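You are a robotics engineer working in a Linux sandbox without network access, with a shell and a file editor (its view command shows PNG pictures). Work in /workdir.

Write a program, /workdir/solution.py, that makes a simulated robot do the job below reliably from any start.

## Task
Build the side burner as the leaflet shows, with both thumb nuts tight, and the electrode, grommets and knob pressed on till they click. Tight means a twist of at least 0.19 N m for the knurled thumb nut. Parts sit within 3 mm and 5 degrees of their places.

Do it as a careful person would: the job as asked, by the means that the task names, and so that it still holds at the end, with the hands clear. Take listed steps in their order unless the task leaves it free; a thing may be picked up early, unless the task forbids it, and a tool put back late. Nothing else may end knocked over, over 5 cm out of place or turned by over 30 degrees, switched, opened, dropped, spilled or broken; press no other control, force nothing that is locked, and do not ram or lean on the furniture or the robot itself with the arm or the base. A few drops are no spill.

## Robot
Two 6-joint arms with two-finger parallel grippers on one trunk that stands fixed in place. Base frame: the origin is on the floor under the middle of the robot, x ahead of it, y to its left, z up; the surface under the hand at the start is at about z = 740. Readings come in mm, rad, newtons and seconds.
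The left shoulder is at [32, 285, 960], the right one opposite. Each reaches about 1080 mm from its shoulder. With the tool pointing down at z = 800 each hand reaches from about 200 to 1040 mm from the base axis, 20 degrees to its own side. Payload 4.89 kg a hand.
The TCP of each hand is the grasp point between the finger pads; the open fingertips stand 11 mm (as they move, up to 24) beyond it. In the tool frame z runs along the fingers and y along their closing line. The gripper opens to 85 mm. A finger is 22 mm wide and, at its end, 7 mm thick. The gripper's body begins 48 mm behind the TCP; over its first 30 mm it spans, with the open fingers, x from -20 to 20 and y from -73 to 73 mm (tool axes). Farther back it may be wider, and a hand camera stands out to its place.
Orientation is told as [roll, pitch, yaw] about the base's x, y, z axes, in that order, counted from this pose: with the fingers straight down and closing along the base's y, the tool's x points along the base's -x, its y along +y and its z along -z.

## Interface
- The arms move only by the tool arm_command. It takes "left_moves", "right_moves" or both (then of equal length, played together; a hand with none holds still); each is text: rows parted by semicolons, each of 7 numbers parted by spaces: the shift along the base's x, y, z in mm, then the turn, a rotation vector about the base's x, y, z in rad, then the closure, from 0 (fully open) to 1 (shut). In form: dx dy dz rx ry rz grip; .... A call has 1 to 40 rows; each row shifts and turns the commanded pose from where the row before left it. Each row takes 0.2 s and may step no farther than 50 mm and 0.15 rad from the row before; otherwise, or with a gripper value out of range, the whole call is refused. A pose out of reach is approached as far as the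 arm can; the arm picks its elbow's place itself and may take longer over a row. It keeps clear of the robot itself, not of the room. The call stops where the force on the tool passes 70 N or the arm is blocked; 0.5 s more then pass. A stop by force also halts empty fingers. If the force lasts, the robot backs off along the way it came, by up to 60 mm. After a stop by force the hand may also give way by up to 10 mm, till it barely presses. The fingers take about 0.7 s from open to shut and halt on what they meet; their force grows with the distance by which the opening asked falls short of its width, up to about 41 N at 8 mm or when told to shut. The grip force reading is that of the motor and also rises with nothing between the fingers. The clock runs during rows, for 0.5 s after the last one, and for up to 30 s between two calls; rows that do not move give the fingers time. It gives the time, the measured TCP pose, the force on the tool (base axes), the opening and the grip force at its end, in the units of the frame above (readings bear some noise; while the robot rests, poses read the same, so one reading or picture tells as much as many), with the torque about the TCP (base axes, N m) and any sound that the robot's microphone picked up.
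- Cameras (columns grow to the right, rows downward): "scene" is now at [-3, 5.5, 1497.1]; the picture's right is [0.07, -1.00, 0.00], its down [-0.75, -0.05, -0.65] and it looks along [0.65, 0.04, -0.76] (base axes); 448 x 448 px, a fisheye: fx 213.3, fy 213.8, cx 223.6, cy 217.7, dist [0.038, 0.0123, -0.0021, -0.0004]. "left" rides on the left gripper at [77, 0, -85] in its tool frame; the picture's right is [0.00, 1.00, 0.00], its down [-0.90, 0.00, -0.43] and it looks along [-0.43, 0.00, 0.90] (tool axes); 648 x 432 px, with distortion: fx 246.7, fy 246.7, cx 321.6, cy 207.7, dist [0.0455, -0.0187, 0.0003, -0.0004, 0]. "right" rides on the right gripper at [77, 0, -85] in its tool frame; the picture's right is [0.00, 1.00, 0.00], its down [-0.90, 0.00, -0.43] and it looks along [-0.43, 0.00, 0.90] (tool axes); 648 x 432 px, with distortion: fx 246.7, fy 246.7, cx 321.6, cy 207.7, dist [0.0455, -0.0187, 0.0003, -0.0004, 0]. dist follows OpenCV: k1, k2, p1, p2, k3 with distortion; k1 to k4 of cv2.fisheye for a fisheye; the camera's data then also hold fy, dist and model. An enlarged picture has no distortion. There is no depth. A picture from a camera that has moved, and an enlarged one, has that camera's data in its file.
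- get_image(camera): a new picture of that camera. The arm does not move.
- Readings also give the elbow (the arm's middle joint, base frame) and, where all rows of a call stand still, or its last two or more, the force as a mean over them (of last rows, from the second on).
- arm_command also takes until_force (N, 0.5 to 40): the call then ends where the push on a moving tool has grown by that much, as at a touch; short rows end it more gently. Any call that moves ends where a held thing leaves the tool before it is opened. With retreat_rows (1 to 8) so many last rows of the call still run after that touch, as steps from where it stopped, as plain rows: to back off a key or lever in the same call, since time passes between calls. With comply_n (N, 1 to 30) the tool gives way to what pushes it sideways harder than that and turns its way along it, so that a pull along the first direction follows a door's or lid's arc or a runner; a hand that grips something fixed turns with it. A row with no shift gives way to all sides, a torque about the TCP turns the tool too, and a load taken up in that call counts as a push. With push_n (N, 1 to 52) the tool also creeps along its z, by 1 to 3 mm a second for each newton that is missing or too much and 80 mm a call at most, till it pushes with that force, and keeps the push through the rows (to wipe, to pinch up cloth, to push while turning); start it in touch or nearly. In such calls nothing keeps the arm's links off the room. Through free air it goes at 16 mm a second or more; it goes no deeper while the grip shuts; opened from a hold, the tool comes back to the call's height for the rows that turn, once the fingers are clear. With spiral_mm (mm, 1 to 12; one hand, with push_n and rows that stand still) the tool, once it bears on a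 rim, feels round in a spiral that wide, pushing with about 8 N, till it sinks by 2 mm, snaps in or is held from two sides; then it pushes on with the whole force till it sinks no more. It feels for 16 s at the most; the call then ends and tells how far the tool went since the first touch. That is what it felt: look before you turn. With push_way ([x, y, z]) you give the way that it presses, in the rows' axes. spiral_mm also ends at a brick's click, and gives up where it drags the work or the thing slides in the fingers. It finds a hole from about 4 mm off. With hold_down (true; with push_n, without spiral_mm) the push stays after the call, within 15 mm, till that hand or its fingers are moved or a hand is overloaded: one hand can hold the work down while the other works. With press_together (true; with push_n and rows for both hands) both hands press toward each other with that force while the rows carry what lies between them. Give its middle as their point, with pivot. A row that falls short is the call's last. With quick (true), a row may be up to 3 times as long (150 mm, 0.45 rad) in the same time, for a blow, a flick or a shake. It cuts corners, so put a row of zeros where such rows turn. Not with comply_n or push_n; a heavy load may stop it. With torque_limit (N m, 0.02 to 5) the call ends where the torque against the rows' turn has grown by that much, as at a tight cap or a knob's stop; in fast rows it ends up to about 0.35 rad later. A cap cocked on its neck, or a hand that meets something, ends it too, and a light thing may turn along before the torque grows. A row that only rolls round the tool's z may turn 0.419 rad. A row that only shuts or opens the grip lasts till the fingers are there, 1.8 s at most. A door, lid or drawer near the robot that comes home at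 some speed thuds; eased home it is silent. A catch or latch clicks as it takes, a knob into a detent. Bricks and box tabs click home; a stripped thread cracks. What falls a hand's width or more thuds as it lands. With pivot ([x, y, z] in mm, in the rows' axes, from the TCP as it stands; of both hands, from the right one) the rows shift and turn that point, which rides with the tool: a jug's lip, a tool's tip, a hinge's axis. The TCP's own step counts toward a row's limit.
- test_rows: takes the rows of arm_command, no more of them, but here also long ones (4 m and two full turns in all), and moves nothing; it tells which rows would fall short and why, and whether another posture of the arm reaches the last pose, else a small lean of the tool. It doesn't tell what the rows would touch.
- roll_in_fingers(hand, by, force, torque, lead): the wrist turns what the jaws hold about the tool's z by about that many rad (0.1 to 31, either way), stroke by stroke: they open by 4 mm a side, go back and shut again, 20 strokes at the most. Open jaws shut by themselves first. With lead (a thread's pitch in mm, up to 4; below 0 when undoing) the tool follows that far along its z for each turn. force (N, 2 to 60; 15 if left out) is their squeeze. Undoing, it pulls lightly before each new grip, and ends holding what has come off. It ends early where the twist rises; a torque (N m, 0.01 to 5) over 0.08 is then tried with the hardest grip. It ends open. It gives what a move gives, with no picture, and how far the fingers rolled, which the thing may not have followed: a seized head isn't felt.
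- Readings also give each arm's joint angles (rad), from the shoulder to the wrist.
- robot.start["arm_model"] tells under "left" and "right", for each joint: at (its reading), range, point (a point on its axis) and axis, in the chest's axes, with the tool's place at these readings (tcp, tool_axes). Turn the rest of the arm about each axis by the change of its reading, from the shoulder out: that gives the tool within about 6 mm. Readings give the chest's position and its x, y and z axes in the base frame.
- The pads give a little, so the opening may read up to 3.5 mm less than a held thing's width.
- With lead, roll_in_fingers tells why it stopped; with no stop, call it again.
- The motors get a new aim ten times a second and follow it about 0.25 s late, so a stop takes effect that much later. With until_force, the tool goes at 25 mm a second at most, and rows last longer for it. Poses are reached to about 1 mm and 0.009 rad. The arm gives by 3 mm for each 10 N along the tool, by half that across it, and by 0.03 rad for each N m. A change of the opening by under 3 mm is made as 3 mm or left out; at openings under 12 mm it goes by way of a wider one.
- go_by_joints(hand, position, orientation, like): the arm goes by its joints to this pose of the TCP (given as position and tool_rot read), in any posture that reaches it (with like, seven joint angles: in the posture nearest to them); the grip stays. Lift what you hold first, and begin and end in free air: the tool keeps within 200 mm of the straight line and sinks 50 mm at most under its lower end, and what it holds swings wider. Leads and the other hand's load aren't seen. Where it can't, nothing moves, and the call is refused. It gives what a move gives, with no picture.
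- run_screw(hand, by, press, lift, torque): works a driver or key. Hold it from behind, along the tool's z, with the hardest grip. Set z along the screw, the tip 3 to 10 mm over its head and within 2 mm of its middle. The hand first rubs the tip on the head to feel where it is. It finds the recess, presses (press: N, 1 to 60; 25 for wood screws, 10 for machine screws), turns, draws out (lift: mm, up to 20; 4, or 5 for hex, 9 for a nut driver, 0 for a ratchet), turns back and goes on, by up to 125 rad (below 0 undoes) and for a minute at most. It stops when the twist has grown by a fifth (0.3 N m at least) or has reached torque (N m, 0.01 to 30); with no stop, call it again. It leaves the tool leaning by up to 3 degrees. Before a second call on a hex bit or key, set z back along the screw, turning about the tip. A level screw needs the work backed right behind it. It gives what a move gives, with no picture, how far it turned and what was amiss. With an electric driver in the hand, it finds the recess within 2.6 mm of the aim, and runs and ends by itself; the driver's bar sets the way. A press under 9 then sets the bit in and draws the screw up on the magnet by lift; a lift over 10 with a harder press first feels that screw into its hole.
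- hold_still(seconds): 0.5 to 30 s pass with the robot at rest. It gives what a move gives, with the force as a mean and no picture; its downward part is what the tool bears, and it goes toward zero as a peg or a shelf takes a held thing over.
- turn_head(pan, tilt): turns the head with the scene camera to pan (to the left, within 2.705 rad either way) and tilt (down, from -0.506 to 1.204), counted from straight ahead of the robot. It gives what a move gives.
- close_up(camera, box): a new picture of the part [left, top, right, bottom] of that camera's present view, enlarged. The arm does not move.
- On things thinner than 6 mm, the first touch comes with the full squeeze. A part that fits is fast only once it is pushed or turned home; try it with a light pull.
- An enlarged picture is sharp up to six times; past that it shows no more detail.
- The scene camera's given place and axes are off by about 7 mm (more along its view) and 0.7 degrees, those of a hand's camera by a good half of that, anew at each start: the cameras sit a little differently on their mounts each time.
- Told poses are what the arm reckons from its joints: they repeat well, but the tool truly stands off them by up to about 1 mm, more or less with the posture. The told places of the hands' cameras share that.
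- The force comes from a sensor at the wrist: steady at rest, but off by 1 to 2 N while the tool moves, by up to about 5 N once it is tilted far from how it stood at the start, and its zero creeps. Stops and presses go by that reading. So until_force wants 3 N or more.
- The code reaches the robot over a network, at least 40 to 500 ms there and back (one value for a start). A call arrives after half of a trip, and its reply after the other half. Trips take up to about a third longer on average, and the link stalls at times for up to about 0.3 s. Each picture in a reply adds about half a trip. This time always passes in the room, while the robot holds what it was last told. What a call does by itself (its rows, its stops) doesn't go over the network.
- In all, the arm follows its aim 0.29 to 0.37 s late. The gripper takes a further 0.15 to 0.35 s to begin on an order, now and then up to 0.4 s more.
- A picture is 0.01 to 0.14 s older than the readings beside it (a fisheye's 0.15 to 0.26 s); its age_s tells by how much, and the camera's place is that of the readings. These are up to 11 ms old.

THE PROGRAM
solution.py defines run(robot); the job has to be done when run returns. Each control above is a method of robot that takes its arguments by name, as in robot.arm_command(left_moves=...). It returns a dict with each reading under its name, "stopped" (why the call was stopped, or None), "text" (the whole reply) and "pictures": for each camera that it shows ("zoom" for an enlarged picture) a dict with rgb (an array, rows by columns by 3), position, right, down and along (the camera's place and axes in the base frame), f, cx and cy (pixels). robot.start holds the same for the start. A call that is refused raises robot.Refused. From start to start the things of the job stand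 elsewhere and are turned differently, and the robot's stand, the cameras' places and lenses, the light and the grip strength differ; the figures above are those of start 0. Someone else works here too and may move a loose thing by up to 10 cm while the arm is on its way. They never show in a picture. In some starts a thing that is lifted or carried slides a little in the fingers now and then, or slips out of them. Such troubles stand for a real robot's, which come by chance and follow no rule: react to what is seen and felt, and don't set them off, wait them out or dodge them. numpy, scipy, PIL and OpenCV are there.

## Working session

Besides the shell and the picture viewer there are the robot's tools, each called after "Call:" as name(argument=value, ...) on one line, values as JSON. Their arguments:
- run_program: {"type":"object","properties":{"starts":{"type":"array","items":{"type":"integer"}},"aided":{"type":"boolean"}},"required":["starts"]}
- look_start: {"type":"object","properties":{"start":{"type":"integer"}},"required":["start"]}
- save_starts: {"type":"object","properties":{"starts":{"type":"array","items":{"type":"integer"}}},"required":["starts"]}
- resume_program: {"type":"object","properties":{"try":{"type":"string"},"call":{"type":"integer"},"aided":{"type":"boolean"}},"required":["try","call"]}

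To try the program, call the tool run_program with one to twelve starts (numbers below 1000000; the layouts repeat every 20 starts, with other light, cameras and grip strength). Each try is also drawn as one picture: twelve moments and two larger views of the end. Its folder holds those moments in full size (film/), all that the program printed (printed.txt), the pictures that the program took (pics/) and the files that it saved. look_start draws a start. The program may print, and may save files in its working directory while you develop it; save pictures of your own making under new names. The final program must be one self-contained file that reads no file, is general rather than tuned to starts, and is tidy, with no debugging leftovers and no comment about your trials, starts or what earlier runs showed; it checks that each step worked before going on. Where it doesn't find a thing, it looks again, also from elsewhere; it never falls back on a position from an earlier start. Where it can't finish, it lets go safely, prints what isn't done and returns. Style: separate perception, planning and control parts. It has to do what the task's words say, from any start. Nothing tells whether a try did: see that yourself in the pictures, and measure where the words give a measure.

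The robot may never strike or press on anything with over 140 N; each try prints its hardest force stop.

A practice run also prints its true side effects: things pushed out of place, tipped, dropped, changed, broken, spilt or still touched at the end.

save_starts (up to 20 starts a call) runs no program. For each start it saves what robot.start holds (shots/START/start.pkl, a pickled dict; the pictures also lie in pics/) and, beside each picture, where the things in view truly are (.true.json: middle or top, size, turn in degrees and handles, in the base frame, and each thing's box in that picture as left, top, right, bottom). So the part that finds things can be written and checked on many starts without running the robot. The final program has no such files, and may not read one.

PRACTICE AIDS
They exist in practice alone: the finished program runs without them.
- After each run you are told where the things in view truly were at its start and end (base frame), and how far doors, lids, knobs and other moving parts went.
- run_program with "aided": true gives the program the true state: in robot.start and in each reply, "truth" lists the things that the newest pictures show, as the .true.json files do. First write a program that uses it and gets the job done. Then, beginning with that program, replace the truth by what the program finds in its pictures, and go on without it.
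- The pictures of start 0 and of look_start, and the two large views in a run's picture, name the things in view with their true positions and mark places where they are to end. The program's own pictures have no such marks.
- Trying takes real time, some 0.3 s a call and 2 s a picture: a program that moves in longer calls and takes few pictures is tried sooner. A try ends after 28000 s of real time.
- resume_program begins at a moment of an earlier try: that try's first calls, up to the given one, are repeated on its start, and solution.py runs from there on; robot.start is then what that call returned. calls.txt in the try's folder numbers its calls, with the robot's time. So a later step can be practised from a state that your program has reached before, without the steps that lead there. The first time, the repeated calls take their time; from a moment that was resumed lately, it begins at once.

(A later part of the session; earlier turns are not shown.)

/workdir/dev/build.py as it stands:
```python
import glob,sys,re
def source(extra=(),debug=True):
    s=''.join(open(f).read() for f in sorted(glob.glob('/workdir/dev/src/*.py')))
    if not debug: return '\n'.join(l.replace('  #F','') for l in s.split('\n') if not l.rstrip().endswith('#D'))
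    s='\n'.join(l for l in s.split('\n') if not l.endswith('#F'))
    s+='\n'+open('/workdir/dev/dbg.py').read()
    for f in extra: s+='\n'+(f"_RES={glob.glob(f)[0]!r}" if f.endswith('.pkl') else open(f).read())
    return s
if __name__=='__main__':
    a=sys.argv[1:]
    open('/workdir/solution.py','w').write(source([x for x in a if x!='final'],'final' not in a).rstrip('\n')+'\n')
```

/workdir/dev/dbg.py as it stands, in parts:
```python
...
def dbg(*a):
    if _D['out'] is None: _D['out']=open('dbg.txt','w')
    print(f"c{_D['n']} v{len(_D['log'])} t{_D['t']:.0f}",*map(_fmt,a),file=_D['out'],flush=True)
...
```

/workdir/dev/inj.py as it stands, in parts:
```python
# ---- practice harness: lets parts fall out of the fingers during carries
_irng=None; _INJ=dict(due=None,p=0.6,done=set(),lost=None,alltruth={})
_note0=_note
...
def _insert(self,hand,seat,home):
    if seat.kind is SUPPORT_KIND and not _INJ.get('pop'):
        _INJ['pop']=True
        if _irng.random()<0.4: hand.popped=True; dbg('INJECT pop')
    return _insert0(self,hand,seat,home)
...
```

Call:
run_program(starts=[602,603,604,606,607,608,610,612,614])

```text
start 602: the program ran to its end; ended at 1257 s after 414 calls; force stops 0; side effects: none; picture: runs/026_start602/film.png
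truly, at the start (base frame, mm): side burner pan middle [696.0, 101.0, 773.0], turned -92.0 degrees; burner base middle [495.0, 291.0, 751.0], turned 82.0 degrees; brass flame ring middle [474.0, 152.0, 749.0], turned 27.0 degrees; burner cap middle [417.0, 473.0, 747.0], turned -31.0 degrees; pan support middle [747.0, 391.0, 767.0], turned -109.0 degrees; wind guard middle [762.0, -149.0, 767.0], turned 80.0 degrees; wind guard middle [841.0, -375.0, 767.0], turned -76.0 degrees; red grommet middle [476.0, -132.0, 749.0], turned -108.0 degrees; red grommet middle [473.0, 8.0, 749.0], turned 49.0 degrees; red grommet middle [877.0, -158.0, 749.0], turned -169.0 degrees; red grommet middle [513.0, -79.0, 749.0], turned 99.0 degrees; white electrode middle [866.0, -264.0, 746.0], turned 152.0 degrees; small black knob middle [524.0, -333.0, 753.0], turned -66.0 degrees; knurled thumb nut middle [513.0, 66.0, 747.0], turned -12.0 degrees; knurled thumb nut middle [599.0, -372.0, 747.0], turned -128.0 degrees; small parts board middle [609.0, -211.0, 753.0], turned -90.0 degrees
truly, at the end (base frame, mm): side burner pan middle [697.0, 101.0, 773.0], turned -92.0 degrees; burner base middle [716.0, 91.0, 801.0], turned 88.0 degrees; brass flame ring middle [717.0, 91.0, 815.0], turned 25.0 degrees; burner cap middle [716.0, 91.0, 825.0], turned -78.0 degrees; pan support middle [716.0, 91.0, 821.0], turned 178.0 degrees; wind guard middle [762.0, 27.0, 817.0], turned 178.0 degrees; wind guard middle [766.0, 152.0, 817.0], turned -91.0 degrees; red grommet middle [789.0, 159.0, 793.0], turned -65.0 degrees; red grommet middle [649.0, 163.0, 793.0], turned 78.0 degrees; red grommet middle [784.0, 19.0, 793.0], turned -157.0 degrees; red grommet middle [644.0, 23.0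, 793.0], turned 111.0 degrees; white electrode middle [672.0, 93.0, 801.0], turned -162.0 degrees; small black knob middle [597.0, 20.0, 806.0], turned -93.0 degrees; knurled thumb nut middle [714.0, 29.0, 801.0], turned -35.0 degrees; knurled thumb nut middle [718.0, 153.0, 801.0], turned -160.0 degrees; gas valve middle [616.0, -714.0, 793.0], turned -94.0 degrees
The burner is built.

start 603: the program ran to its end; ended at 1284 s after 383 calls; force stops 0; side effects: none; picture: runs/026_start603/film.png
truly, at the start (base frame, mm): side burner pan middle [656.0, 95.0, 773.0], turned -104.0 degrees; burner base middle [616.0, 382.0, 751.0], turned -81.0 degrees; brass flame ring middle [507.0, 394.0, 749.0], turned 49.0 degrees; burner cap middle [529.0, 533.0, 747.0], turned 77.0 degrees; pan support middle [815.0, 457.0, 767.0], turned -67.0 degrees; wind guard middle [791.0, -147.0, 767.0], turned -87.0 degrees; wind guard middle [910.0, -337.0, 767.0], turned -33.0 degrees; red grommet middle [542.0, -384.0, 749.0], turned 38.0 degrees; red grommet middle [589.0, -400.0, 749.0], turned -138.0 degrees; red grommet middle [758.0, -298.0, 749.0], turned -170.0 degrees; red grommet middle [714.0, -399.0, 749.0], turned 112.0 degrees; white electrode middle [749.0, -248.0, 746.0], turned 117.0 degrees; small black knob middle [564.0, -265.0, 753.0], turned -46.0 degrees; knurled thumb nut middle [924.0, -159.0, 747.0], turned -3.0 degrees; knurled thumb nut middle [798.0, -319.0, 747.0], turned 171.0 degrees; small parts board middle [659.0, -211.0, 753.0], turned -90.0 degrees
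truly, at the end (base frame, mm): side burner pan middle [656.0, 95.0, 773.0], turned -104.0 degrees; burner base middle [673.0, 82.0, 801.0], turned -104.0 degrees; brass flame ring middle [673.0, 82.0, 815.0], turned 20.0 degrees; burner cap middle [673.0, 81.0, 825.0], turned 33.0 degrees; pan support middle [673.0, 82.0, 822.0], turned -104.0 degrees; wind guard middle [704.0, 9.0, 817.0], turned 166.0 degrees; wind guard middle [734.0, 131.0, 817.0], turned -103.0 degrees; red grommet middle [589.0, 30.0, 793.0], turned 81.0 degrees; red grommet middle [622.0, 166.0, 793.0], turned -94.0 degrees; red grommet middle [725.0, -3.0, 793.0], turned -154.0 degrees; red grommet middle [758.0, 133.0, 793.0], turned 98.0 degrees; white electrode middle [630.0, 92.0, 801.0], turned 173.0 degrees; small black knob middle [542.0, 36.0, 806.0], turned -104.0 degrees; knurled thumb nut middle [659.0, 21.0, 801.0], turned -28.0 degrees; knurled thumb nut middle [688.0, 141.0, 801.0], turned -156.0 degrees; gas valve middle [666.0, -714.0, 793.0], turned -94.0 degrees
The burner is built.

start 604: the program ran to its end; ended at 1353 s after 411 calls; force stops 0; side effects: none; picture: runs/026_start604/film.png
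truly, at the start (base frame, mm): side burner pan middle [728.0, 28.0, 773.0], turned -91.0 degrees; burner base middle [494.0, 339.0, 751.0], turned 59.0 degrees; brass flame ring middle [692.0, 513.0, 749.0], turned -89.0 degrees; burner cap middle [879.0, 441.0, 747.0], turned 115.0 degrees; pan support middle [685.0, 289.0, 767.0], turned -93.0 degrees; wind guard middle [789.0, -198.0, 767.0], turned -172.0 degrees; wind guard middle [820.0, -354.0, 767.0], turned -179.0 degrees; red grommet middle [518.0, -267.0, 749.0], turned 146.0 degrees; red grommet middle [500.0, 45.0, 749.0], turned -113.0 degrees; red grommet middle [992.0, -270.0, 749.0], turned 150.0 degrees; red grommet middle [936.0, -283.0, 749.0], turned -87.0 degrees; white electrode middle [729.0, -312.0, 746.0], turned -114.0 degrees; small black knob middle [620.0, -373.0, 767.0], turned 149.0 degrees; knurled thumb nut middle [900.0, -222.0, 747.0], turned 108.0 degrees; knurled thumb nut middle [537.0, -10.0, 747.0], turned -145.0 degrees; small parts board middle [637.0, -257.0, 753.0], turned -92.0 degrees
truly, at the end (base frame, mm): side burner pan middle [728.0, 28.0, 773.0], turned -91.0 degrees; burner base middle [748.0, 18.0, 801.0], turned 89.0 degrees; brass flame ring middle [749.0, 18.0, 815.0], turned -136.0 degrees; burner cap middle [748.0, 18.0, 825.0], turned 84.0 degrees; pan support middle [748.0, 18.0, 821.0], turned -91.0 degrees; wind guard middle [795.0, -46.0, 817.0], turned 179.0 degrees; wind guard middle [797.0, 79.0, 817.0], turned -91.0 degrees; red grommet middle [677.0, -51.0, 793.0], turned 159.0 degrees; red grommet middle [680.0, 89.0, 793.0], turned -99.0 degrees; red grommet middle [820.0, 86.0, 793.0], turned -6.0 degrees; red grommet middle [817.0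, -54.0, 793.0], turned -83.0 degrees; white electrode middle [704.0, 19.0, 801.0], turned 160.0 degrees; small black knob middle [630.0, -55.0, 806.0], turned -91.0 degrees; knurled thumb nut middle [750.0, 80.0, 801.0], turned 108.0 degrees; knurled thumb nut middle [747.0, -44.0, 801.0], turned -176.0 degrees; gas valve middle [666.0, -764.0, 793.0], turned -94.0 degrees
The burner is built.

start 606: the program ran to its end; ended at 1291 s after 391 calls; force stops 0; side effects: none; picture: runs/026_start606/film.png
truly, at the start (base frame, mm): side burner pan middle [645.0, -51.0, 773.0], turned 86.0 degrees; burner base middle [410.0, 161.0, 751.0], turned 7.0 degrees; brass flame ring middle [571.0, 337.0, 749.0], turned 100.0 degrees; burner cap middle [636.0, 450.0, 747.0], turned -85.0 degrees; pan support middle [681.0, 209.0, 767.0], turned -90.0 degrees; wind guard middle [731.0, -286.0, 767.0], turned -10.0 degrees; wind guard middle [717.0, -418.0, 767.0], turned -85.0 degrees; red grommet middle [635.0, -417.0, 749.0], turned 164.0 degrees; red grommet middle [691.0, -535.0, 749.0], turned -113.0 degrees; red grommet middle [832.0, -463.0, 749.0], turned -130.0 degrees; red grommet middle [469.0, -118.0, 749.0], turned -51.0 degrees; white electrode middle [378.0, -335.0, 746.0], turned -97.0 degrees; small black knob middle [436.0, -353.0, 753.0], turned -140.0 degrees; knurled thumb nut middle [443.0, -410.0, 747.0], turned -3.0 degrees; knurled thumb nut middle [444.0, -186.0, 747.0], turned -167.0 degrees; small parts board middle [559.0, -361.0, 753.0], turned -90.0 degrees
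truly, at the end (base frame, mm): side burner pan middle [644.0, -51.0, 773.0], turned 86.0 degrees; burner base middle [624.0, -40.0, 801.0], turned 86.0 degrees; brass flame ring middle [625.0, -40.0, 815.0], turned 80.0 degrees; burner cap middle [625.0, -39.0, 825.0], turned -119.0 degrees; pan support middle [625.0, -40.0, 821.0], turned -94.0 degrees; wind guard middle [573.0, -99.0, 817.0], turned 86.0 degrees; wind guard middle [582.0, 26.0, 817.0], turned -4.0 degrees; red grommet middle [690.0, -115.0, 793.0], turned -174.0 degrees; red grommet middle [560.0, 35.0, 793.0], turned -55.0 degrees; red grommet middle [700.0, 25.0, 793.0], turned -116.0 degrees; red grommet middle [550.0, -105.0, 793.0], turned -71.0 degrees; white electrode middle [669.0, -43.0, 801.0], turned -37.0 degrees; small black knob middle [747.0, 27.0, 806.0], turned 87.0 degrees; knurled thumb nut middle [629.0, 22.0, 801.0], turned -44.0 degrees; knurled thumb nut middle [621.0, -102.0, 801.0], turned 124.0 degrees; small parts board middle [559.0, -361.0, 753.0], turned -90.0 degrees
The burner is built.

start 607: the program ran to its end; ended at 1328 s after 461 calls; force stops 0; side effects: none; picture: runs/026_start607/film.png
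truly, at the start (base frame, mm): side burner pan middle [636.0, 61.0, 773.0], turned -93.0 degrees; burner base middle [388.0, 283.0, 751.0], turned -20.0 degrees; brass flame ring middle [550.0, 334.0, 749.0], turned -12.0 degrees; burner cap middle [567.0, 458.0, 747.0], turned 172.0 degrees; pan support middle [687.0, 312.0, 767.0], turned 10.0 degrees; wind guard middle [701.0, -174.0, 767.0], turned -88.0 degrees; wind guard middle [700.0, -355.0, 767.0], turned -90.0 degrees; red grommet middle [369.0, -215.0, 749.0], turned 105.0 degrees; red grommet middle [412.0, -262.0, 749.0], turned 12.0 degrees; red grommet middle [369.0, -286.0, 749.0], turned -57.0 degrees; white electrode middle [559.0, -444.0, 746.0], turned 158.0 degrees; small black knob middle [794.0, -343.0, 753.0], turned 111.0 degrees; knurled thumb nut middle [786.0, -229.0, 747.0], turned 77.0 degrees; knurled thumb nut middle [479.0, -168.0, 747.0], turned -119.0 degrees; small parts board middle [559.0, -261.0, 753.0], turned -90.0 degrees; leaflet middle [921.0, 36.0, 873.0], turned -90.0 degrees
truly, at the end (base frame, mm): side burner pan middle [636.0, 62.0, 773.0], turned -93.0 degrees; burner base middle [656.0, 51.0, 801.0], turned -93.0 degrees; brass flame ring middle [656.0, 51.0, 815.0], turned -29.0 degrees; burner cap middle [656.0, 51.0, 825.0], turned 139.0 degrees; pan support middle [655.0, 51.0, 821.0], turned -3.0 degrees; wind guard middle [700.0, -14.0, 817.0], turned 177.0 degrees; wind guard middle [706.0, 112.0, 817.0], turned -93.0 degrees; red grommet middle [582.0, -15.0, 793.0], turned 109.0 degrees; red grommet middle [589.0, 124.0, 793.0], turned -44.0 degrees; small black knob middle [535.0, -18.0, 806.0], turned -91.0 degrees; knurled thumb nut middle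 [652.0, -11.0, 801.0], turned -121.0 degrees; gas valve middle [566.0, -764.0, 793.0], turned -94.0 degrees; gas valve middle [566.0, -828.0, 793.0], turned -90.0 degrees; small parts board middle [559.0, -261.0, 753.0], turned -90.0 degrees; valve board middle [604.0, -828.0, 753.0], turned -90.0 degrees
The burner is built.

start 608: the program ran to its end; ended at 1141 s after 351 calls; force stops 0; side effects: none; picture: runs/026_start608/film.png
truly, at the start (base frame, mm): side burner pan middle [696.0, 98.0, 773.0], turned -90.0 degrees; burner base middle [476.0, 146.0, 751.0], turned -114.0 degrees; brass flame ring middle [517.0, 534.0, 749.0], turned -109.0 degrees; burner cap middle [588.0, 387.0, 747.0], turned -14.0 degrees; pan support middle [739.0, 380.0, 767.0], turned -104.0 degrees; wind guard middle [762.0, -142.0, 767.0], turned -93.0 degrees; wind guard middle [944.0, -335.0, 767.0], turned -3.0 degrees; red grommet middle [700.0, -323.0, 749.0], turned 75.0 degrees; red grommet middle [535.0, -40.0, 749.0], turned -26.0 degrees; red grommet middle [847.0, -325.0, 749.0], turned -149.0 degrees; red grommet middle [523.0, -305.0, 749.0], turned -63.0 degrees; white electrode middle [797.0, -219.0, 746.0], turned 180.0 degrees; small black knob middle [515.0, -214.0, 753.0], turned 157.0 degrees; knurled thumb nut middle [560.0, -358.0, 747.0], turned 2.0 degrees; knurled thumb nut middle [737.0, -256.0, 747.0], turned 130.0 degrees; small parts board middle [609.0, -211.0, 753.0], turned -90.0 degrees
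truly, at the end (base frame, mm): side burner pan middle [695.0, 98.0, 773.0], turned -90.0 degrees; burner base middle [715.0, 88.0, 801.0], turned -90.0 degrees; brass flame ring middle [716.0, 88.0, 815.0], turned -154.0 degrees; burner cap middle [716.0, 88.0, 825.0], turned -44.0 degrees; pan support middle [716.0, 88.0, 822.0], turned 180.0 degrees; wind guard middle [763.0, 25.0, 817.0], turned 180.0 degrees; wind guard middle [763.0, 151.0, 817.0], turned -90.0 degrees; red grommet middle [786.0, 158.0, 793.0], turned 156.0 degrees; red grommet middle [645.0, 18.0, 793.0], turned -8.0 degrees; red grommet middle [785.0, 18.0, 793.0], turned -128.0 degrees; red grommet middle [646.0, 158.0, 793.0], turned -29.0 degrees; white electrode middle [671.0, 88.0, 801.0], turned -164.0 degrees; small black knob middle [598.0, 13.0, 806.0], turned -91.0 degrees; knurled thumb nut middle [716.0, 150.0, 801.0], turned -60.0 degrees; knurled thumb nut middle [715.0, 26.0, 801.0], turned 128.0 degrees; gas valve middle [616.0, -714.0, 793.0], turned -94.0 degrees
The burner is built.

start 610: the program ran to its end; ended at 1334 s after 411 calls; force stops 0; side effects: none; picture: runs/026_start610/film.png
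truly, at the start (base frame, mm): side burner pan middle [780.0, 42.0, 773.0], turned -89.0 degrees; burner base middle [522.0, 263.0, 751.0], turned 54.0 degrees; brass flame ring middle [536.0, 419.0, 749.0], turned 123.0 degrees; burner cap middle [745.0, 455.0, 747.0], turned 45.0 degrees; pan support middle [909.0, 389.0, 767.0], turned -95.0 degrees; wind guard middle [834.0, -181.0, 767.0], turned -87.0 degrees; wind guard middle [979.0, -394.0, 767.0], turned -56.0 degrees; red grommet middle [643.0, -200.0, 749.0], turned -78.0 degrees; red grommet middle [521.0, -71.0, 749.0], turned -78.0 degrees; red grommet middle [591.0, -147.0, 749.0], turned -126.0 degrees; red grommet middle [574.0, -353.0, 749.0], turned -37.0 degrees; white electrode middle [545.0, -262.0, 746.0], turned 86.0 degrees; small black knob middle [584.0, -76.0, 753.0], turned -163.0 degrees; knurled thumb nut middle [929.0, -170.0, 747.0], turned 178.0 degrees; knurled thumb nut middle [593.0, -250.0, 747.0], turned -118.0 degrees; small parts board middle [709.0, -261.0, 753.0], turned -90.0 degrees
truly, at the end (base frame, mm): side burner pan middle [780.0, 42.0, 773.0], turned -89.0 degrees; burner base middle [800.0, 32.0, 801.0], turned 91.0 degrees; brass flame ring middle [801.0, 32.0, 815.0], turned 94.0 degrees; burner cap middle [800.0, 32.0, 825.0], turned 15.0 degrees; pan support middle [800.0, 33.0, 822.0], turned -180.0 degrees; wind guard middle [849.0, -30.0, 817.0], turned -179.0 degrees; wind guard middle [847.0, 96.0, 817.0], turned -89.0 degrees; red grommet middle [731.0, -38.0, 793.0], turned -95.0 degrees; red grommet middle [729.0, 102.0, 793.0], turned -60.0 degrees; red grommet middle [869.0, 104.0, 793.0], turned -47.0 degrees; red grommet middle [871.0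, -36.0, 793.0], turned -2.0 degrees; white electrode middle [756.0, 32.0, 801.0], turned -167.0 degrees; small black knob middle [684.0, -44.0, 806.0], turned -89.0 degrees; knurled thumb nut middle [801.0, -29.0, 801.0], turned -176.0 degrees; knurled thumb nut middle [799.0, 95.0, 801.0], turned -141.0 degrees; gas valve middle [716.0, -764.0, 793.0], turned -94.0 degrees
The burner is built.

start 612: the program ran to its end; ended at 1207 s after 348 calls; force stops 0; side effects: none; picture: runs/026_start612/film.png
truly, at the start (base frame, mm): side burner pan middle [727.0, 42.0, 773.0], turned -91.0 degrees; burner base middle [569.0, 339.0, 751.0], turned 174.0 degrees; brass flame ring middle [629.0, 477.0, 749.0], turned -120.0 degrees; burner cap middle [790.0, 467.0, 747.0], turned 34.0 degrees; pan support middle [751.0, 308.0, 767.0], turned -102.0 degrees; wind guard middle [814.0, -176.0, 767.0], turned -80.0 degrees; wind guard middle [1009.0, -329.0, 767.0], turned 0.0 degrees; red grommet middle [520.0, 52.0, 749.0], turned -95.0 degrees; red grommet middle [780.0, -274.0, 749.0], turned -168.0 degrees; red grommet middle [565.0, 126.0, 749.0], turned 98.0 degrees; red grommet middle [500.0, -316.0, 749.0], turned -175.0 degrees; white electrode middle [545.0, -53.0, 746.0], turned -155.0 degrees; small black knob middle [778.0, -415.0, 753.0], turned -71.0 degrees; knurled thumb nut middle [653.0, -407.0, 747.0], turned -135.0 degrees; knurled thumb nut middle [561.0, -227.0, 747.0], turned 35.0 degrees; small parts board middle [659.0, -261.0, 753.0], turned -90.0 degrees
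truly, at the end (base frame, mm): side burner pan middle [728.0, 42.0, 773.0], turned -91.0 degrees; burner base middle [748.0, 31.0, 801.0], turned 89.0 degrees; brass flame ring middle [748.0, 31.0, 815.0], turned -152.0 degrees; burner cap middle [748.0, 32.0, 825.0], turned 2.0 degrees; pan support middle [747.0, 32.0, 821.0], turned 179.0 degrees; wind guard middle [793.0, -32.0, 817.0], turned 178.0 degrees; wind guard middle [796.0, 93.0, 817.0], turned -92.0 degrees; red grommet middle [676.0, -37.0, 793.0], turned -87.0 degrees; red grommet middle [816.0, -40.0, 793.0], turned -158.0 degrees; red grommet middle [679.0, 103.0, 793.0], turned 81.0 degrees; red grommet middle [819.0, 100.0, 793.0], turned -113.0 degrees; white electrode middle [703.0, 33.0, 801.0], turned -175.0 degrees; small black knob middle [629.0, -41.0, 806.0], turned -91.0 degrees; knurled thumb nut middle [749.0, 94.0, 801.0], turned 154.0 degrees; knurled thumb nut middle [746.0, -30.0, 801.0], turned 31.0 degrees; gas valve middle [666.0, -764.0, 793.0], turned -94.0 degrees
The burner is built.

start 614: the program ran to its end; ended at 1456 s after 460 calls; force stops 0; side effects: none; picture: runs/026_start614/film.png
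truly, at the start (base frame, mm): side burner pan middle [708.0, 45.0, 773.0], turned 87.0 degrees; burner base middle [484.0, 186.0, 751.0], turned -86.0 degrees; brass flame ring middle [488.0, 368.0, 749.0], turned 24.0 degrees; burner cap middle [703.0, 547.0, 747.0], turned 26.0 degrees; pan support middle [743.0, 304.0, 767.0], turned -98.0 degrees; wind guard middle [868.0, -301.0, 767.0], turned 2.0 degrees; wind guard middle [647.0, -480.0, 767.0], turned -99.0 degrees; red grommet middle [757.0, -344.0, 749.0], turned 16.0 degrees; red grommet middle [495.0, -222.0, 749.0], turned 150.0 degrees; red grommet middle [755.0, -458.0, 749.0], turned 117.0 degrees; red grommet middle [793.0, -158.0, 749.0], turned 66.0 degrees; white electrode middle [506.0, -357.0, 746.0], turned -119.0 degrees; small black knob middle [648.0, -167.0, 767.0], turned -34.0 degrees; knurled thumb nut middle [859.0, -206.0, 747.0], turned -55.0 degrees; knurled thumb nut middle [576.0, -196.0, 747.0], turned 33.0 degrees; small parts board middle [659.0, -261.0, 753.0], turned -90.0 degrees
truly, at the end (base frame, mm): side burner pan middle [707.0, 45.0, 773.0], turned 87.0 degrees; burner base middle [688.0, 56.0, 801.0], turned -93.0 degrees; brass flame ring middle [688.0, 56.0, 815.0], turned -10.0 degrees; burner cap middle [687.0, 56.0, 825.0], turned -22.0 degrees; pan support middle [687.0, 56.0, 822.0], turned -93.0 degrees; wind guard middle [638.0, -5.0, 817.0], turned 87.0 degrees; wind guard middle [643.0, 120.0, 817.0], turned -3.0 degrees; red grommet middle [761.0, 122.0, 793.0], turned 63.0 degrees; red grommet middle [615.0, -11.0, 793.0], turned 115.0 degrees; red grommet middle [621.0, 129.0, 793.0], turned 155.0 degrees; red grommet middle [754.0, -18.0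, 793.0], turned 93.0 degrees; white electrode middle [732.0, 53.0, 801.0], turned -32.0 degrees; small black knob middle [808.0, 125.0, 806.0], turned 88.0 degrees; knurled thumb nut middle [691.0, 117.0, 801.0], turned -101.0 degrees; knurled thumb nut middle [685.0, -7.0, 801.0], turned 35.0 degrees; gas valve middle [666.0, -764.0, 793.0], turned -94.0 degrees
The burner is built.
```

```bash
cd /workdir/dev; cat > ck <<'E'
#!/bin/bash
for d in /workdir/runs/$1*; do f=$d/dbg.txt
echo "${d##*start} snap $(grep -c snap $f) pop $(grep -c 'heard.*pop' $f) tight $(grep -c TIGHT $f) ptr $(grep pointer $f | awk '{printf "%.1f ",$NF}') ins: $(grep -o '\(touched\|pushed\|eased\) . d \[[^]]*\]' $f | tr -d ']' | awk '{k=substr($1,1,1); if(k=="t"){t=$NF;n=0} else {if(n==0) printf " %.1f",t; n=1; printf ">%s%.1f",k,$NF}}') | $(grep -o '^c[0-9]* .*TROUBLE.*' $f | sed 's/ v.*TROUBLE//; s/the [a-z]* hand was stopped.*held thing left.*/SLIP/; s/the //g' | cut -c1-70 | tr '\n' ';') $(grep -o 'real [0-9]*' $f)"
done
E
chmod +x ck; ./ck 026; grep -h "heard" ../runs/02[56]*/dbg.txt | grep -v snap | cut -c1-150 | head -20
```

```text
602 snap 6 pop 0 tight 2 ptr -0.9  ins:  7.8>p1.4 7.3>p-0.4 | c80 fingers didn't get thumb nut;c90 thumb nut isn't where it was seen; real 1700
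603 snap 6 pop 0 tight 2 ptr -0.5  ins:  | c101 fingers didn't get thumb nut;c111 thumb nut isn't where it was seen; real 1722
604 snap 6 pop 0 tight 2 ptr 0.6  ins:  | c215 fingers didn't get grommet;c225 grommet isn't where it was seen; real 1749
606 snap 6 pop 0 tight 2 ptr -0.4  ins:  7.1>p2.9 6.8>p2.7 4.8>p0.0 8.5>p1.5 | c63 fingers didn't get burner base;c73 burner base isn't where it was seen; real 1694
607 snap 6 pop 0 tight 2 ptr 1.7  ins:  7.7>p1.3 4.0>p2.9 | c208 SLIP;c400 SLIP; real 1783
608 snap 6 pop 0 tight 2 ptr -0.5  ins:  7.7>p8.2>e-0.5 |  real 1553
610 snap 6 pop 0 tight 2 ptr -0.1  ins:  | c147 fingers didn't get grommet;c157 grommet isn't where it was seen; real 1738
612 snap 6 pop 0 tight 2 ptr 0.8  ins:  7.4>p1.8 5.2>p4.4>e-0.8 |  real 1676
614 snap 6 pop 0 tight 2 ptr 0.2  ins:  6.2>p2.3 4.6>p0.2 9.8>p9.5>e8.7 9.7>p8.8>e6.8 11.3>p1.6 | c64 SLIP;c375 wind guard doesn't go in; real 2077
c144 v61 t377    ~ arm_ heard: thud | stopped in row 15 (right hand): the held thing left the tool; the commanded pose is now the measured one
c177 v73 t783    ~ arm_ heard: thud | stopped in row 6 (right hand): the held thing left the tool; the commanded pose is now the measured one
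c400 v151 t1189    ~ arm_ heard: thud | stopped in row 18 (right hand): the held thing left the tool; the commanded pose is now the measured one
```

```bash
cd /workdir/dev; W=230 ./lg 026_start614 | awk '{c=substr($1,2)+0} c>=335 && c<=450' | sed 's/ t[0-9]* / /; s/\(\.[0-9][0-9]\)[0-9]*/\1/g' | cut -c1-170
```

```text
c335 v128     held ([-0.4 -0.2 -0.2] [0.0 0.0] 0.45) ([-0.4 -0.2 -0.2] [0.0 0.0] 0.45)
c335 v128 held r wind guard [639.2 -4.2 851.8] moved [0.4 -0.2 0.2] tilt 0.4 yaw -3. s 1.
c337 v130     pan [-0.9 1.2 0.0] -0.00 0.48 [0.01 0.01 0.0] 0.48
c338 v130    ~ arm_ until_force=5.0 stopped in row 18 (right hand): FORCE
c338 v130 touched r d [0.1 0.01 0.05] r [-0.00 0.00 -0.00] F [0.6 0.1 0.6] w 3. g [25.9]
c341 v131 built r wind guard [638.0 -3.1 817.8] moved [0.0 0.0 0.0] tilt 0. yaw -2.9 s 1.
c341 v131     sits [0.6 -0.03 0.0] 0.40 0.70 0.93
c345 v133 studied r wind guard [645.9 -480.4 767.5] moved [-0.7 1.1 0.0] tilt 0. yaw 170.7 s 1.41
c345 v133 == transfer wind guard right cost 4.20 grasp [699.0 -466.7 796.7] (-1.73 [0.0 0.0 0.0]) put [624.6 171.7 847.0] (-0.05 [0.0 0.0 0.0]) seat
c347 v134     confirm [-0.02 -0.1 0.0] 0.85 0.55
c349 v134 gripped r d [-0.3 0.2 0.01] r [0.00 -0.00 -0.00] F [-0.2 1.2 0.4] w 3. g [26.3]
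c352 v135     held ([0.7 -0.3 0.4] [0.0 0.0] 0.25) ([0.7 -0.3 0.4] [0.0 0.0] 0.25)
c352 v135 held r wind guard [641.9 119.2 851.9] moved [-0.7 -0.2 -0.4] tilt 0.1 yaw -92.9 s 1.
c354 v137     pan [-0.2 -0.6 0.0] 0.00 0.41 [0.05 -0.04 0.0] 0.42
c355 v137    ~ arm_ until_force=5.0 stopped in row 12 (right hand): FORCE
c355 v137 touched r d [-0.9 -0.1 9.8] r [-0.00 0.0 -0.0] F [-0.1 0.8 0.4] w 3.3 g [26.5]
c357 v137 pushed r d [-0.4 -0.03 9.5] r [-0.00 0.00 -0.00] F [-0.1 1.0 0.2] w 3. g [26.3]
c358 v137    ~ arm_ push_n=10.0 spiral_mm=3.5 the right went: [-2.0, 2.4, -1.0]
c358 v137 spiral r d [-2.2 2.5 8.6] r [-0.03 -0.05 -0.01] F [6.7 -2.9 7.0] w 3.3 g [26.0]
c359 v137 eased r d [-2.3 2.7 8.7] r [-0.03 -0.05 -0.01] F [6.5 -2.5 1.8] w 3.3 g [26.5]
c362 v138     held ([2.2 0.07 1.1] [0.0 0.0] 0.7) ([2.2 0.07 1.1] [0.0 0.0] 0.7)
c362 v138 held r wind guard [638.5 120.9 848.9] moved [-2.2 0.2 -1.1] tilt 0.7 yaw -93.2 s 1.
c364 v140     pan [-0.2 0.3 0.0] 0. 0.42 [0.2 0.01 0.0] 0.43
c365 v140    ~ arm_ until_force=5.0 stopped in row 12 (right hand): FORCE
c365 v140 touched r d [-0.6 0.2 9.7] r [-0.00 -0.00 -0.00] F [0.0 0.7 0.5] w 3. g [26.5]
c367 v140 pushed r d [-1.0 0.2 8.8] r [0.00 -0.00 -0.00] F [0.3 0.8 0.6] w 3.3 g [26.3]
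c368 v140    ~ arm_ push_n=10.0 spiral_mm=3.5 the right went: [-0.2, 2.9, -1.8] | stopped in row 5 (right hand): SANK; the commanded pose is now the measured one
c368 v140 spiral r d [-1.6 3.1 6.8] r [-0.02 -0.0 -0.00] F [-0.4 -2.7 0.8] w 3.3 g [26.3]
c369 v140 eased r d [-1.6 2.9 6.8] r [-0.02 0.00 -0.00] F [-2.0 -3.2 0.8] w 3.3 g [27.1]
c372 v141     held ([0.5 0.05 0.2] [0.0 0.0] 0.65) ([0.5 0.05 0.2] [0.0 0.0] 0.65)
c372 v141 held r wind guard [644.2 122.0 850.7] moved [-0.5 0.07 -0.2] tilt 0.4 yaw -92.4 s 1.
c374 v143     pan [-0.09 -0.05 0.0] 0. 0.43 [0.2 -0.1 0.0] 0.42
c375 v143    ~ arm_ until_force=5.0 stopped in row 7 (right hand): FORCE
c375 v143 touched r d [0.4 -0.02 17.6] r [-0.00 0.0 0.00] F [0.6 0.9 -0.1] w 3. g [26.6]
c375 v143 TROUBLE the wind guard doesn't go in
c378 v144     held ([-0.2 0.2 -0.08] [0.0 0.0] 0.54) ([-0.2 0.2 -0.08] [0.0 0.0] 0.54)
c378 v144 held r wind guard [645.6 -479.9 791.4] moved [0.2 -0.2 0.08] tilt 0.6 yaw 170.6 s 1.
c379 v144    ~ arm_ until_force=5.0 stopped in row 7 (right hand): FORCE
c379 v144 set down r d [0.1 -0.00 6.9] r [0.00 -0.0 -0.00] F [0.3 1.2 1.0] w 3. g [26.1]
c414 v160 scene leaf[1013.0 -17.0 872.0]T0.0s0.80 boar[659.0 -261.0 753.0]T0.0s1.09 knob[649.0 -167.0 767.0]T0.0s0.71 guar[646.0 -480.0 774.0]T0.0s1.00
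c419 v162 studied r wind guard [645.4 -483.5 767.5] moved [-0.6 -3.1 -6.9] tilt 0. yaw 170.8 s 1.35
c419 v162 == transfer wind guard right cost 4.79 grasp [698.4 -469.7 796.7] (1.40 [0.0 0.0 0.0]) put [624.2 170.8 847.0] (3.09 [0.0 0.0 0.0]) seat
c421 v163     confirm [-0.07 -0.02 0.0] 0.94 0.64
c423 v163 gripped r d [0.2 -0.2 0.3] r [0.00 -0.00 -0.0] F [0.4 1.4 0.4] w 3. g [25.8]
c426 v164     held ([0.0 -0.2 -0.01] [0.0 0.0] 0.35) ([0.0 -0.2 -0.01] [0.0 0.0] 0.35)
c426 v164 held r wind guard [645.3 119.3 851.4] moved [0.01 0.2 0.00] tilt 0.5 yaw -92.8 s 1.
c428 v166     pan [-0.3 0.4 0.0] -0.00 0.49 [-0.01 0.1 0.0] 0.54
c429 v166    ~ arm_ until_force=5.0 stopped in row 18 (right hand): FORCE
c429 v166 touched r d [0.02 -0.5 0.3] r [0.00 0.00 -0.00] F [1.1 1.2 1.0] w 3. g [26.6]
c432 v167 built r wind guard [643.8 120.4 817.8] moved [0.0 0.0 0.0] tilt 0. yaw -92.7 s 1.
c432 v167     sits [-0.2 -0.5 0.0] 0.70 0.54 0.84
c436 v169 studied r knob [648.1 -166.5 767.1] moved [-1.1 1.0 0.0] tilt 0. yaw -33.8 s 0.82
c441 v171 studied l knob [649.0 -167.4 767.1] moved [0.9 -1.0 0.0] tilt 0. yaw -33.2 s 0.88
c441 v171 == transfer knob left cost 7.08 grasp [646.1 -168.1 784.9] (-2.93 [0.04 -0.2 0.0]) put [810.1 123.4 824.2] (-0.83 [0.1 0.1 -0.0]) seat
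c443 v172     confirm [0.1 -0.06 0.0] 0.66 0.4
c445 v172 gripped l d [-0.3 0.4 0.00] r [0.00 0.00 -0.00] F [0.8 -0.3 0.6] w 37.4 g [31.5]
c448 v173     held ([-0.8 0.2 1.4] [0.0 0.0] 0.6) ([-1.2 0.2 2.0] [0.01 -0.0] 0.59)
c448 v173 held l knob [808.1 125.3 841.6] moved [0.5 -0.3 -1.6] tilt 0.3 yaw 86.5 s 1.
c450 v175     pan [1.3 -1.4 0.0] 0.00 0.46 [0.2 -0.07 0.0] 0.62
```

```bash
cd /workdir/dev; cp -r src src_bak4; python build.py final; awk 'length>120{print FILENAME": "FNR": "length}' ../solution.py; wc -l ../solution.py; python - <<'E'
import ast,re,collections
s=open('/workdir/solution.py').read(); t=ast.parse(s)
defs=set()
for n in ast.walk(t):
    if isinstance(n,(ast.FunctionDef,ast.ClassDef)): defs.add(n.name)
    if isinstance(n,ast.Attribute) and isinstance(n.ctx,ast.Store): defs.add(n.attr)
for n in t.body:
    if isinstance(n,ast.Assign):
        for x in n.targets:
            for y in ast.walk(x):
                if isinstance(y,ast.Name): defs.add(y.id)
    if isinstance(n,(ast.Import,ast.ImportFrom)):
        for a in n.names: defs.add(a.asname or a.name)
for d in sorted(defs):
    if len(re.findall(r'\b'+d+r'\b',s))<2: print('unused',d)
print([l for l in s.split('\n') if 'dbg' in l or '#F' in l or '#D' in l])
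print(len(re.findall(r'\n\n\n\n',s)))
E
python -m pyflakes ../solution.py 2>&1 | head -3; cat src/10_shapes.py src/50_arm.py
```

```text
2250 ../solution.py
unused __call__
unused __matmul__
unused run
[]
2
python3.13: No module named pyflakes

# ======================================================================================
# Shapes
# ======================================================================================

class Block:
    """A box from low to high in a frame of its own."""

    def __init__(self, low, high, frame=Pose()):
        self.low, self.high = np.minimum(low, high).astype(float), np.maximum(low, high).astype(float)
        self.frame = frame

    def corners(self):
        return self.frame(list(itertools.product(*zip(self.low, self.high))))

    def edges(self, eye, pitch):
        points, tangents = [], []
        for k in range(3):
            i, j = (k + 1) % 3, (k + 2) % 3
            count = int((self.high[k] - self.low[k]) / pitch)
            for a, b in itertools.product((self.low[i], self.high[i]), (self.low[j], self.high[j])):
                line = np.zeros((count, 3))
                line[:, i], line[:, j] = a, b
                line[:, k] = np.linspace(self.low[k], self.high[k], count + 2)[1:-1]
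                points.append(line)
                tangents.append(np.tile(self.frame.R[:, k], (count, 1)))
        return self.frame(np.vstack(points)), np.vstack(tangents)

    def hides(self, points, eye, margin=-0.15):
        start = self.frame.local(points)
        way = self.frame.local(eye) - start
        way = np.where(np.abs(way) < 1e-9, 1e-9, way)
        a, b = (self.low - margin - start) / way, (self.high + margin - start) / way
        enter, leave = np.minimum(a, b).max(-1), np.maximum(a, b).min(-1)
        return (enter < leave) & (leave > 0) & (enter < 1)

    def distance(self, points):
        local = self.frame.local(points)
        out = np.maximum(self.low - local, local - self.high)
        return np.linalg.norm(np.maximum(out, 0), axis=-1) + np.minimum(out.max(-1), 0)

    def skin(self, pitch):
        axes = [np.linspace(a, b, int(math.ceil((b - a) / pitch)) + 1) for a, b in zip(self.low, self.high)]
        grid = np.stack(np.meshgrid(*axes, indexing="ij"), -1).reshape(-1, 3)
        return self.frame(grid[((grid == self.low) | (grid == self.high)).any(1)])


class Lathe:
    """A turned solid about a vertical axis: (radius, height) corners of its outside and of its bore."""

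    def __init__(self, outside, bore=(), at=(0, 0, 0)):
        self.outside, self.bore = np.array(outside, float), np.array(bore, float).reshape(-1, 2)
        self.at = np.array(at, float)

    def _circles(self, corners, pitch):
        points, tangents = [], []
        for radius, height in corners:
            angle = all_round(max(10, int(2 * math.pi * radius / pitch)))
            cos, sin = np.cos(angle), np.sin(angle)
            points.append(np.c_[radius * cos, radius * sin, 0 * cos + height])
            tangents.append(np.c_[-sin, cos, 0 * cos])
        return points, tangents

    def edges(self, eye, pitch):
        points, tangents = self._circles(np.vstack([self.outside, self.bore]), pitch)
        eye = eye - self.at
        for (r0, z0), (r1, z1) in zip(self.outside, self.outside[1:]):
            if z1 - z0 < 2:
                continue
            cosine = (r0 + (r1 - r0) * (eye[2] - z0) / (z1 - z0)) / max(norm(eye[:2]), 1e-6)
            if abs(cosine) < 1:
                part = np.linspace(0, 1, int((z1 - z0) / pitch) + 3)[1:-1, None]
                for side in (-1, 1):
                    out = heading(bearing(eye) + side * math.acos(cosine))
                    low, high = out * r0 + UP * z0, out * r1 + UP * z1
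                    points.append(low + part * (high - low))
                    tangents.append(np.tile(unit(high - low), (len(part), 1)))
        return np.vstack(points) + self.at, np.vstack(tangents)

    def hides(self, points, eye):
        radius, low, high = self.outside[:, 0].max(), self.outside[0, 1], self.outside[-1, 1]
        span, way = math.hypot(radius, (high - low) / 2), unit(eye - points)
        to_middle = self.at + UP * (low + high) / 2 - points
        nearest = np.sum(to_middle * way, -1)
        hidden = np.sum(to_middle ** 2, -1) - nearest ** 2 < span ** 2
        along = np.maximum(nearest[hidden, None] + np.linspace(-span, span, 40), 0.3)
        along = np.c_[along, np.tile([0.6, 1.2], (len(along), 1))]
        probe = (points - self.at)[hidden, None] + along[..., None] * way[hidden, None]
        r, z = np.hypot(probe[..., 0], probe[..., 1]), probe[..., 2]
        solid = (z > low + 0.1) & (z < high - 0.1) & (r < np.interp(z, *self.outside.T[::-1]) - 0.12)
        if len(self.bore):
            solid &= r > np.interp(z, *self.bore.T[::-1], left=-1) + 0.12
        hidden[hidden] = solid.any(1)
        return hidden

    def skin(self, pitch):
        outline = np.vstack([[0, self.outside[0, 1]], self.outside, [0, self.outside[-1, 1]]])
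        rings = [np.linspace(a, b, int(norm(b - a) / pitch) + 1, endpoint=False)
                 for a, b in zip(outline, outline[1:])]
        return np.vstack(self._circles(np.vstack(rings), pitch)[0]) + self.at


class Mark:
    """An outline on a surface, such as a hole's rim: seen, but hiding nothing."""

    def __init__(self, corners, closed=True):
        self.corners = np.array([*corners, corners[0]] if closed else corners, float)

    @classmethod
    def circle(cls, middle, radius):
        return cls([middle + radius * heading(angle) for angle in all_round(24)])

    def edges(self, eye, pitch):
        points, tangents = [], []
        for a, b in zip(self.corners, self.corners[1:]):
            count = max(1, int(norm(b - a) / pitch))
            points.append(a + (np.arange(count)[:, None] + 0.5) / count * (b - a))
            tangents.append(np.tile(unit(b - a), (count, 1)))
        return np.vstack(points), np.vstack(tangents)


class Shape:
    """Solids and marks in a thing's frame, whose z is up when the thing stands as it is built in.

    Of a plain shape only the marks are looked for; with line_width they are bright lines rather than edges.
    """

    def __init__(self, solids, marks=(), pitch=1.0, plain=False, line_width=None):
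        self.solids, self.pitch, self.line_width = list(solids), pitch, line_width
        self.drawn = list(marks) if plain else self.solids + list(marks)
        self.skin = np.vstack([solid.skin(max(2.0, pitch)) for solid in self.solids])

    def hides(self, points, eye):
        return np.any([solid.hides(points, eye) for solid in self.solids], 0)

    def edges(self, eye, pitch=None):
        """Points on the edges that can be seen from eye, and the edges' directions there."""
        points, tangents = map(np.vstack, zip(*[part.edges(eye, pitch or self.pitch) for part in self.drawn]))
        seen = ~self.hides(points, eye)
        return points[seen], tangents[seen]


class Squashed:
    """A shape that is squeezed to a share of its width along a direction."""

    def __init__(self, shape, direction, share):
        self.shape, self.pitch, self.line_width = shape, shape.pitch, shape.line_width
        self.squeeze = np.eye(3) - (1 - share) * np.outer(direction, direction)
        self.relax, self.skin = np.linalg.inv(self.squeeze), shape.skin @ self.squeeze

    def hides(self, points, eye):
        return self.shape.hides(points @ self.relax, eye @ self.relax)

    def edges(self, eye, pitch=None):
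        points, tangents = self.shape.edges(eye @ self.relax, pitch)
        return points @ self.squeeze, unit(tangents @ self.squeeze)


def rectangle(low, high, z):
    return Mark([(low[0], low[1], z), (high[0], low[1], z), (high[0], high[1], z), (low[0], high[1], z)])


# The pan's frame lies in its top, at the gas jet; y runs to the wind guards' side.
TABLE_Z, PAN_HEIGHT, BOARD_HEIGHT = 740.0, 50.0, 14.0
STUDS = [vec(-62, 0, 0), vec(62, 0, 0)]
STUD_HEIGHT, STUD_PITCH = 12.0, 1.0
ELECTRODE_HOLE = vec(0, -44, 0)
GROMMET_HOLES = [vec(-70, -70, 0), vec(70, -70, 0), vec(70, 70, 0), vec(-70, 70, 0)]
STEM = vec(75, -117, 0)
GUARD_CORNER, GUARD_LEG, GUARD_HEIGHT = vec(112, 97, 0), 101.0, 55.0
CLIPS = [Block((side * x0, y0, 0), (side * x1, y1, 12)) for side in (-1, 1)
         for x0, x1, y0, y1 in ((105, 119, 20, 40), (35, 55, 90, 104))]
PAN = Shape(
    [Block((-130, -150, -PAN_HEIGHT), (130, 110, 0)), Block((-151, -96, -32), (-130, -84, -20)), *CLIPS,
     Lathe([(4, 0), (4, 17)], at=STEM), *[Lathe([(3, 0), (3, STUD_HEIGHT)], at=stud) for stud in STUDS]],
    [rectangle((-130, -150), (130, 110), 0), Mark.circle(STEM + UP * 1.5, 11), Mark.circle(ELECTRODE_HOLE, 4.5),
     *[Mark.circle(hole, 5.5) for hole in GROMMET_HOLES]], pitch=5.0, plain=True)
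BOARD = Shape(
    [Block((-125, -55, 0), (125, 55, BOARD_HEIGHT)),
     *[Lathe([(2.5, 0), (2.5, 12)], at=(x, -28, BOARD_HEIGHT)) for x in (35, 95)]],
    [rectangle((-125, -55), (125, 55), BOARD_HEIGHT),
     *[Mark.circle(vec(x, 26, BOARD_HEIGHT), 5.5) for x in range(-100, 101, 50)]], pitch=4.0, plain=True)
LEAFLET_FACE = Pose(R=turn(EY * 0.612))
LEAFLET = Shape([Block((0, -210, 0), (3, 210, 324), LEAFLET_FACE), Block((0, -210, 0), (193, 210, 2))], pitch=10.0)

# Each part's frame has its origin in the middle of its underside (a guard's: under its corner).
BASE = Shape([Lathe([(27, 0), (27, 22)], [(20, 0), (20, 20.5), (21.5, 22)]),
              Block((24, -11, 0), (74, 11, 4)), Block((-74, -11, 0), (-24, 11, 4))],
             [Mark.circle(stud + UP * 4, 4) for stud in STUDS], pitch=2.0)
NUT = Shape([Lathe([(8, 0), (8, 4), (12.1, 4.01), (12.1, 14), (11.3, 15)], [(3.3, 0), (3.3, 15)])])
ELECTRODE = Shape([Lathe([(3, 0), (4, 1), (4, 9), (6, 9.01), (6, 31.5), (4.5, 33)]), Lathe([(1, 33), (1, 40)])])
GROMMET = Shape([Lathe([(4, 0), (5, 1), (5, 7), (9, 7.01), (9, 19)], [(3.7, 10), (3.7, 17.5), (5.2, 19)])])
RING = Shape([Lathe([(19, 0), (19, 6), (28.6, 6.01), (28.9, 18)], [(15, 0), (15, 16.5), (16.5, 18)])], pitch=2.0)
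CAP = Shape([Lathe([(14, 0), (14, 6), (29, 6.01), (29, 13), (27, 15)])], pitch=2.0)
KNOB_TOP = 26.3   # its pointer runs along -x
KNOB = Shape([Lathe([(19.3, 0), (19.9, 4), (18.2, 6), (17.1, 24), (15.1, KNOB_TOP)])], pitch=1.5)
SUPPORT = Shape(
    [solid for quarter in [Pose(R=spin(angle)) for angle in all_round(4)] for solid in (
        Lathe([(3.2, 0), (3.2, 7), (5.6, 7.01), (5.6, 52)], at=quarter(vec(70, 70, 0))),
        Block((-66, 67, 24), (66, 73, 35), quarter),
        Block((21, -2.7, 44), (100, 2.7, 55), quarter @ Pose(R=spin(math.pi / 4))))], pitch=3.0)
GUARD = Shape([Block((-0.75, -0.75, 0), (GUARD_LEG, 0.75, GUARD_HEIGHT)),
               Block((-0.75, -0.75, 0), (0.75, GUARD_LEG, GUARD_HEIGHT))], pitch=2.0)
GUARD_TOP = Shape(GUARD.solids, [Mark(GUARD_LEG * np.array([EX, 0 * EX, EY]) + UP * GUARD_HEIGHT, closed=False)],
                  pitch=2.0, plain=True, line_width=1.5)

# The gripper, in the tool's frame.
FULL_OPENING = 85.0
CAMERA_ON_TOOL = Pose((76.7, 0, -84.5), turn(EY * -0.4446) @ spin(math.pi / 2))


def fingertip(opening):
    """How far the fingertips stand beyond the TCP."""
    return float(np.interp(opening, [0, 10, 25, 40, 55, 70, 85], [24.2, 24.5, 24.1, 22.7, 20.2, 16.7, 11.0]))


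def finger_blocks(opening, closing_to=None):
    """The fingers and their links; with closing_to, the room that they sweep as they close."""
    face, tip = opening / 2, fingertip(opening)
    pieces = [(11, face, face + 7, tip - 38, tip), (7.5, face + 7, face + 14, tip - 42, tip - 6),
              (19.5, face, face + 14, tip - 62, tip - 40), (13.5, face, face + 31, tip - 62, tip - 41),
              (20, 0, max(face + 33, 55), -78, tip - 62)]
    if closing_to is not None:
        pieces.append((11, closing_to / 2, closing_to / 2 + 7, tip - 38, fingertip(closing_to)))
    return [Block((-x, side * y0, z0), (x, side * y1, z1)) for x, y0, y1, z0, z1 in pieces for side in (-1, 1)]


BODY_BLOCKS = [Block((-39, -73, -150), (39, 73, -78)), Block((39, -30, -130), (102, 30, -72))]


# ======================================================================================
# Planning
# ======================================================================================

LEAST_CLEARANCE = 1.5
LINK_RADIUS = 70.0
LIFT = 30.0         # how far a part is lifted before it is carried off
HOVER = 22.0        # how far above its first touch a part is held for a last look
TIPPED = 1.26       # a flat part that is let go on its rim at this tilt sinks onto its underside
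CROSSING = 290.0    # how far a hand may go over to the other one's side


class Arm:
    """One arm's kinematics, in the posture family that it starts in."""

    def __init__(self, model, chest):
        moving = [k for k, axis in enumerate(model["axis"]) if norm(axis) > 0.5]
        self.rest = np.array(model["at"])[moving]
        self.limits = np.array(model["range"])[moving]
        self.points = chest(np.array(model["point"])[moving])
        self.axes = unit(np.array(model["axis"])[moving] @ chest.R.T)
        self.tool = chest @ Pose(model["tcp"], np.array(model["tool_axes"]).T)
        self.hub = self.points[0]
        self.side = math.copysign(1, self.hub[1])

    def forward(self, joints):
        """The tool's pose, and each joint's point and axis."""
        moved, points, axes = Pose(), [], []
        for point, axis, angle in zip(self.points, self.axes, joints - self.rest):
            points.append(moved(point))
            axes.append(moved.R @ axis)
            R = turn(axis * angle)
            moved = moved @ Pose(point - R @ point, R)
        return moved @ self.tool, np.array(points), np.array(axes)

    def joints_for(self, pose, margin=0.06):
        """The joint angles that reach the pose with some room left at every joint, or None."""
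        if pose.p[1] * self.side < -CROSSING or norm(pose(UP * -242) - self.hub) > 980:
            return None
        joints = self.rest.copy()
        slew = wrap(bearing(pose.p - self.hub) - bearing(self.tool.p - self.hub))
        joints[0] += slew * self.axes[0, 2]
        joints[5] += (yaw_and_lean(pose.R)[0] - yaw_and_lean(self.tool.R)[0] - slew) * self.axes[5, 2]
        for _ in range(25):
            tool, points, axes = self.forward(joints)
            error = np.r_[(pose.p - tool.p) / 300, turn_of(pose.R @ tool.R.T)]
            if norm(error) < 5e-4:
                joints[5] = wrap(joints[5])
                free = np.minimum(joints - self.limits[:, 0], self.limits[:, 1] - joints)
                cramped = not 0.4 < joints[4] < 2.5 or (joints[1] > 0.9 and points[3, 0] < 340 and points[3, 2] < 870)
                return joints if free.min() > margin and (margin < 0 or free[2] > 0.2 and not cramped) else None
            slopes = np.c_[np.cross(axes, tool.p - points) / 300, axes].T
            step = np.linalg.solve(slopes.T @ slopes + 1e-3 * np.eye(6), slopes.T @ error)
            joints += step * min(1, 0.5 / np.abs(step).max())
        return None

    def within_reach(self, pose):
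        """The pose, drawn toward the shoulder as far as the arm needs; None if that doesn't help."""
        inward = unit((self.hub - pose.p) * (1, 1, 0))
        nearer = (pose.shifted(inward * distance) for distance in range(0, 200, 10))
        return next((near for near in nearer if self.joints_for(near) is not None), None)

    def unwound_yaw(self, pose):
        """The tool's yaw, counted on so that a steady change between two poses stays in the wrist's range."""
        yaw = yaw_and_lean(pose.R)[0]
        joints = self.joints_for(pose, -0.2)
        if joints is None:
            return yaw
        rough = yaw_and_lean(self.tool.R)[0] + ((joints - self.rest) * self.axes[:, 2])[[0, 5]].sum()
        return rough + wrap(yaw - rough)

    def path(self, start, end, step=45.0, turn_step=0.13):
        """Poses along the straight line from start to end, easing in and out."""
        yaws = vec(self.unwound_yaw(start), self.unwound_yaw(end))
        if norm(turn_of(end.R @ start.R.T)) < 0.3 and abs(yaws[1] - yaws[0]) > 4 and norm(end.p - start.p) < 20:
            yaws[1] = yaws[0] + wrap(yaws[1] - yaws[0])
        leans = [yaw_and_lean(pose.R)[1] for pose in (start, end)]
        length = max(norm(end.p - start.p) / step, (abs(yaws[1] - yaws[0]) + norm(leans[1] - leans[0])) / turn_step)
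        count = max(1, math.ceil(length))
        speeds = np.r_[0.5, np.ones(count - 1), 0.5] if count > 1 else np.ones(1)
        return [Pose(start.p + part * (end.p - start.p),
                     tool_axes(yaws[0] + part * (yaws[1] - yaws[0]), leans[0] + part * (leans[1] - leans[0])))
                for part in np.cumsum(speeds) / speeds.sum()]
```

```bash
cd /workdir/dev; cat build.py; sed -i 's/due=None,p=0.6/due=None,p=0.33/; s/_irng.random()<0.4: hand.popped/_irng.random()<0.25: hand.popped/' inj.py
```

```text
import glob,sys,re
def source(extra=(),debug=True):
    s=''.join(open(f).read() for f in sorted(glob.glob('/workdir/dev/src/*.py')))
    if not debug: return '\n'.join(l.replace('  #F','') for l in s.split('\n') if not l.rstrip().endswith('#D'))
    s='\n'.join(l for l in s.split('\n') if not l.endswith('#F'))
    s+='\n'+open('/workdir/dev/dbg.py').read()
    for f in extra: s+='\n'+(f"_RES={glob.glob(f)[0]!r}" if f.endswith('.pkl') else open(f).read())
    return s
if __name__=='__main__':
    a=sys.argv[1:]
    open('/workdir/solution.py','w').write(source([x for x in a if x!='final'],'final' not in a).rstrip('\n')+'\n')
```

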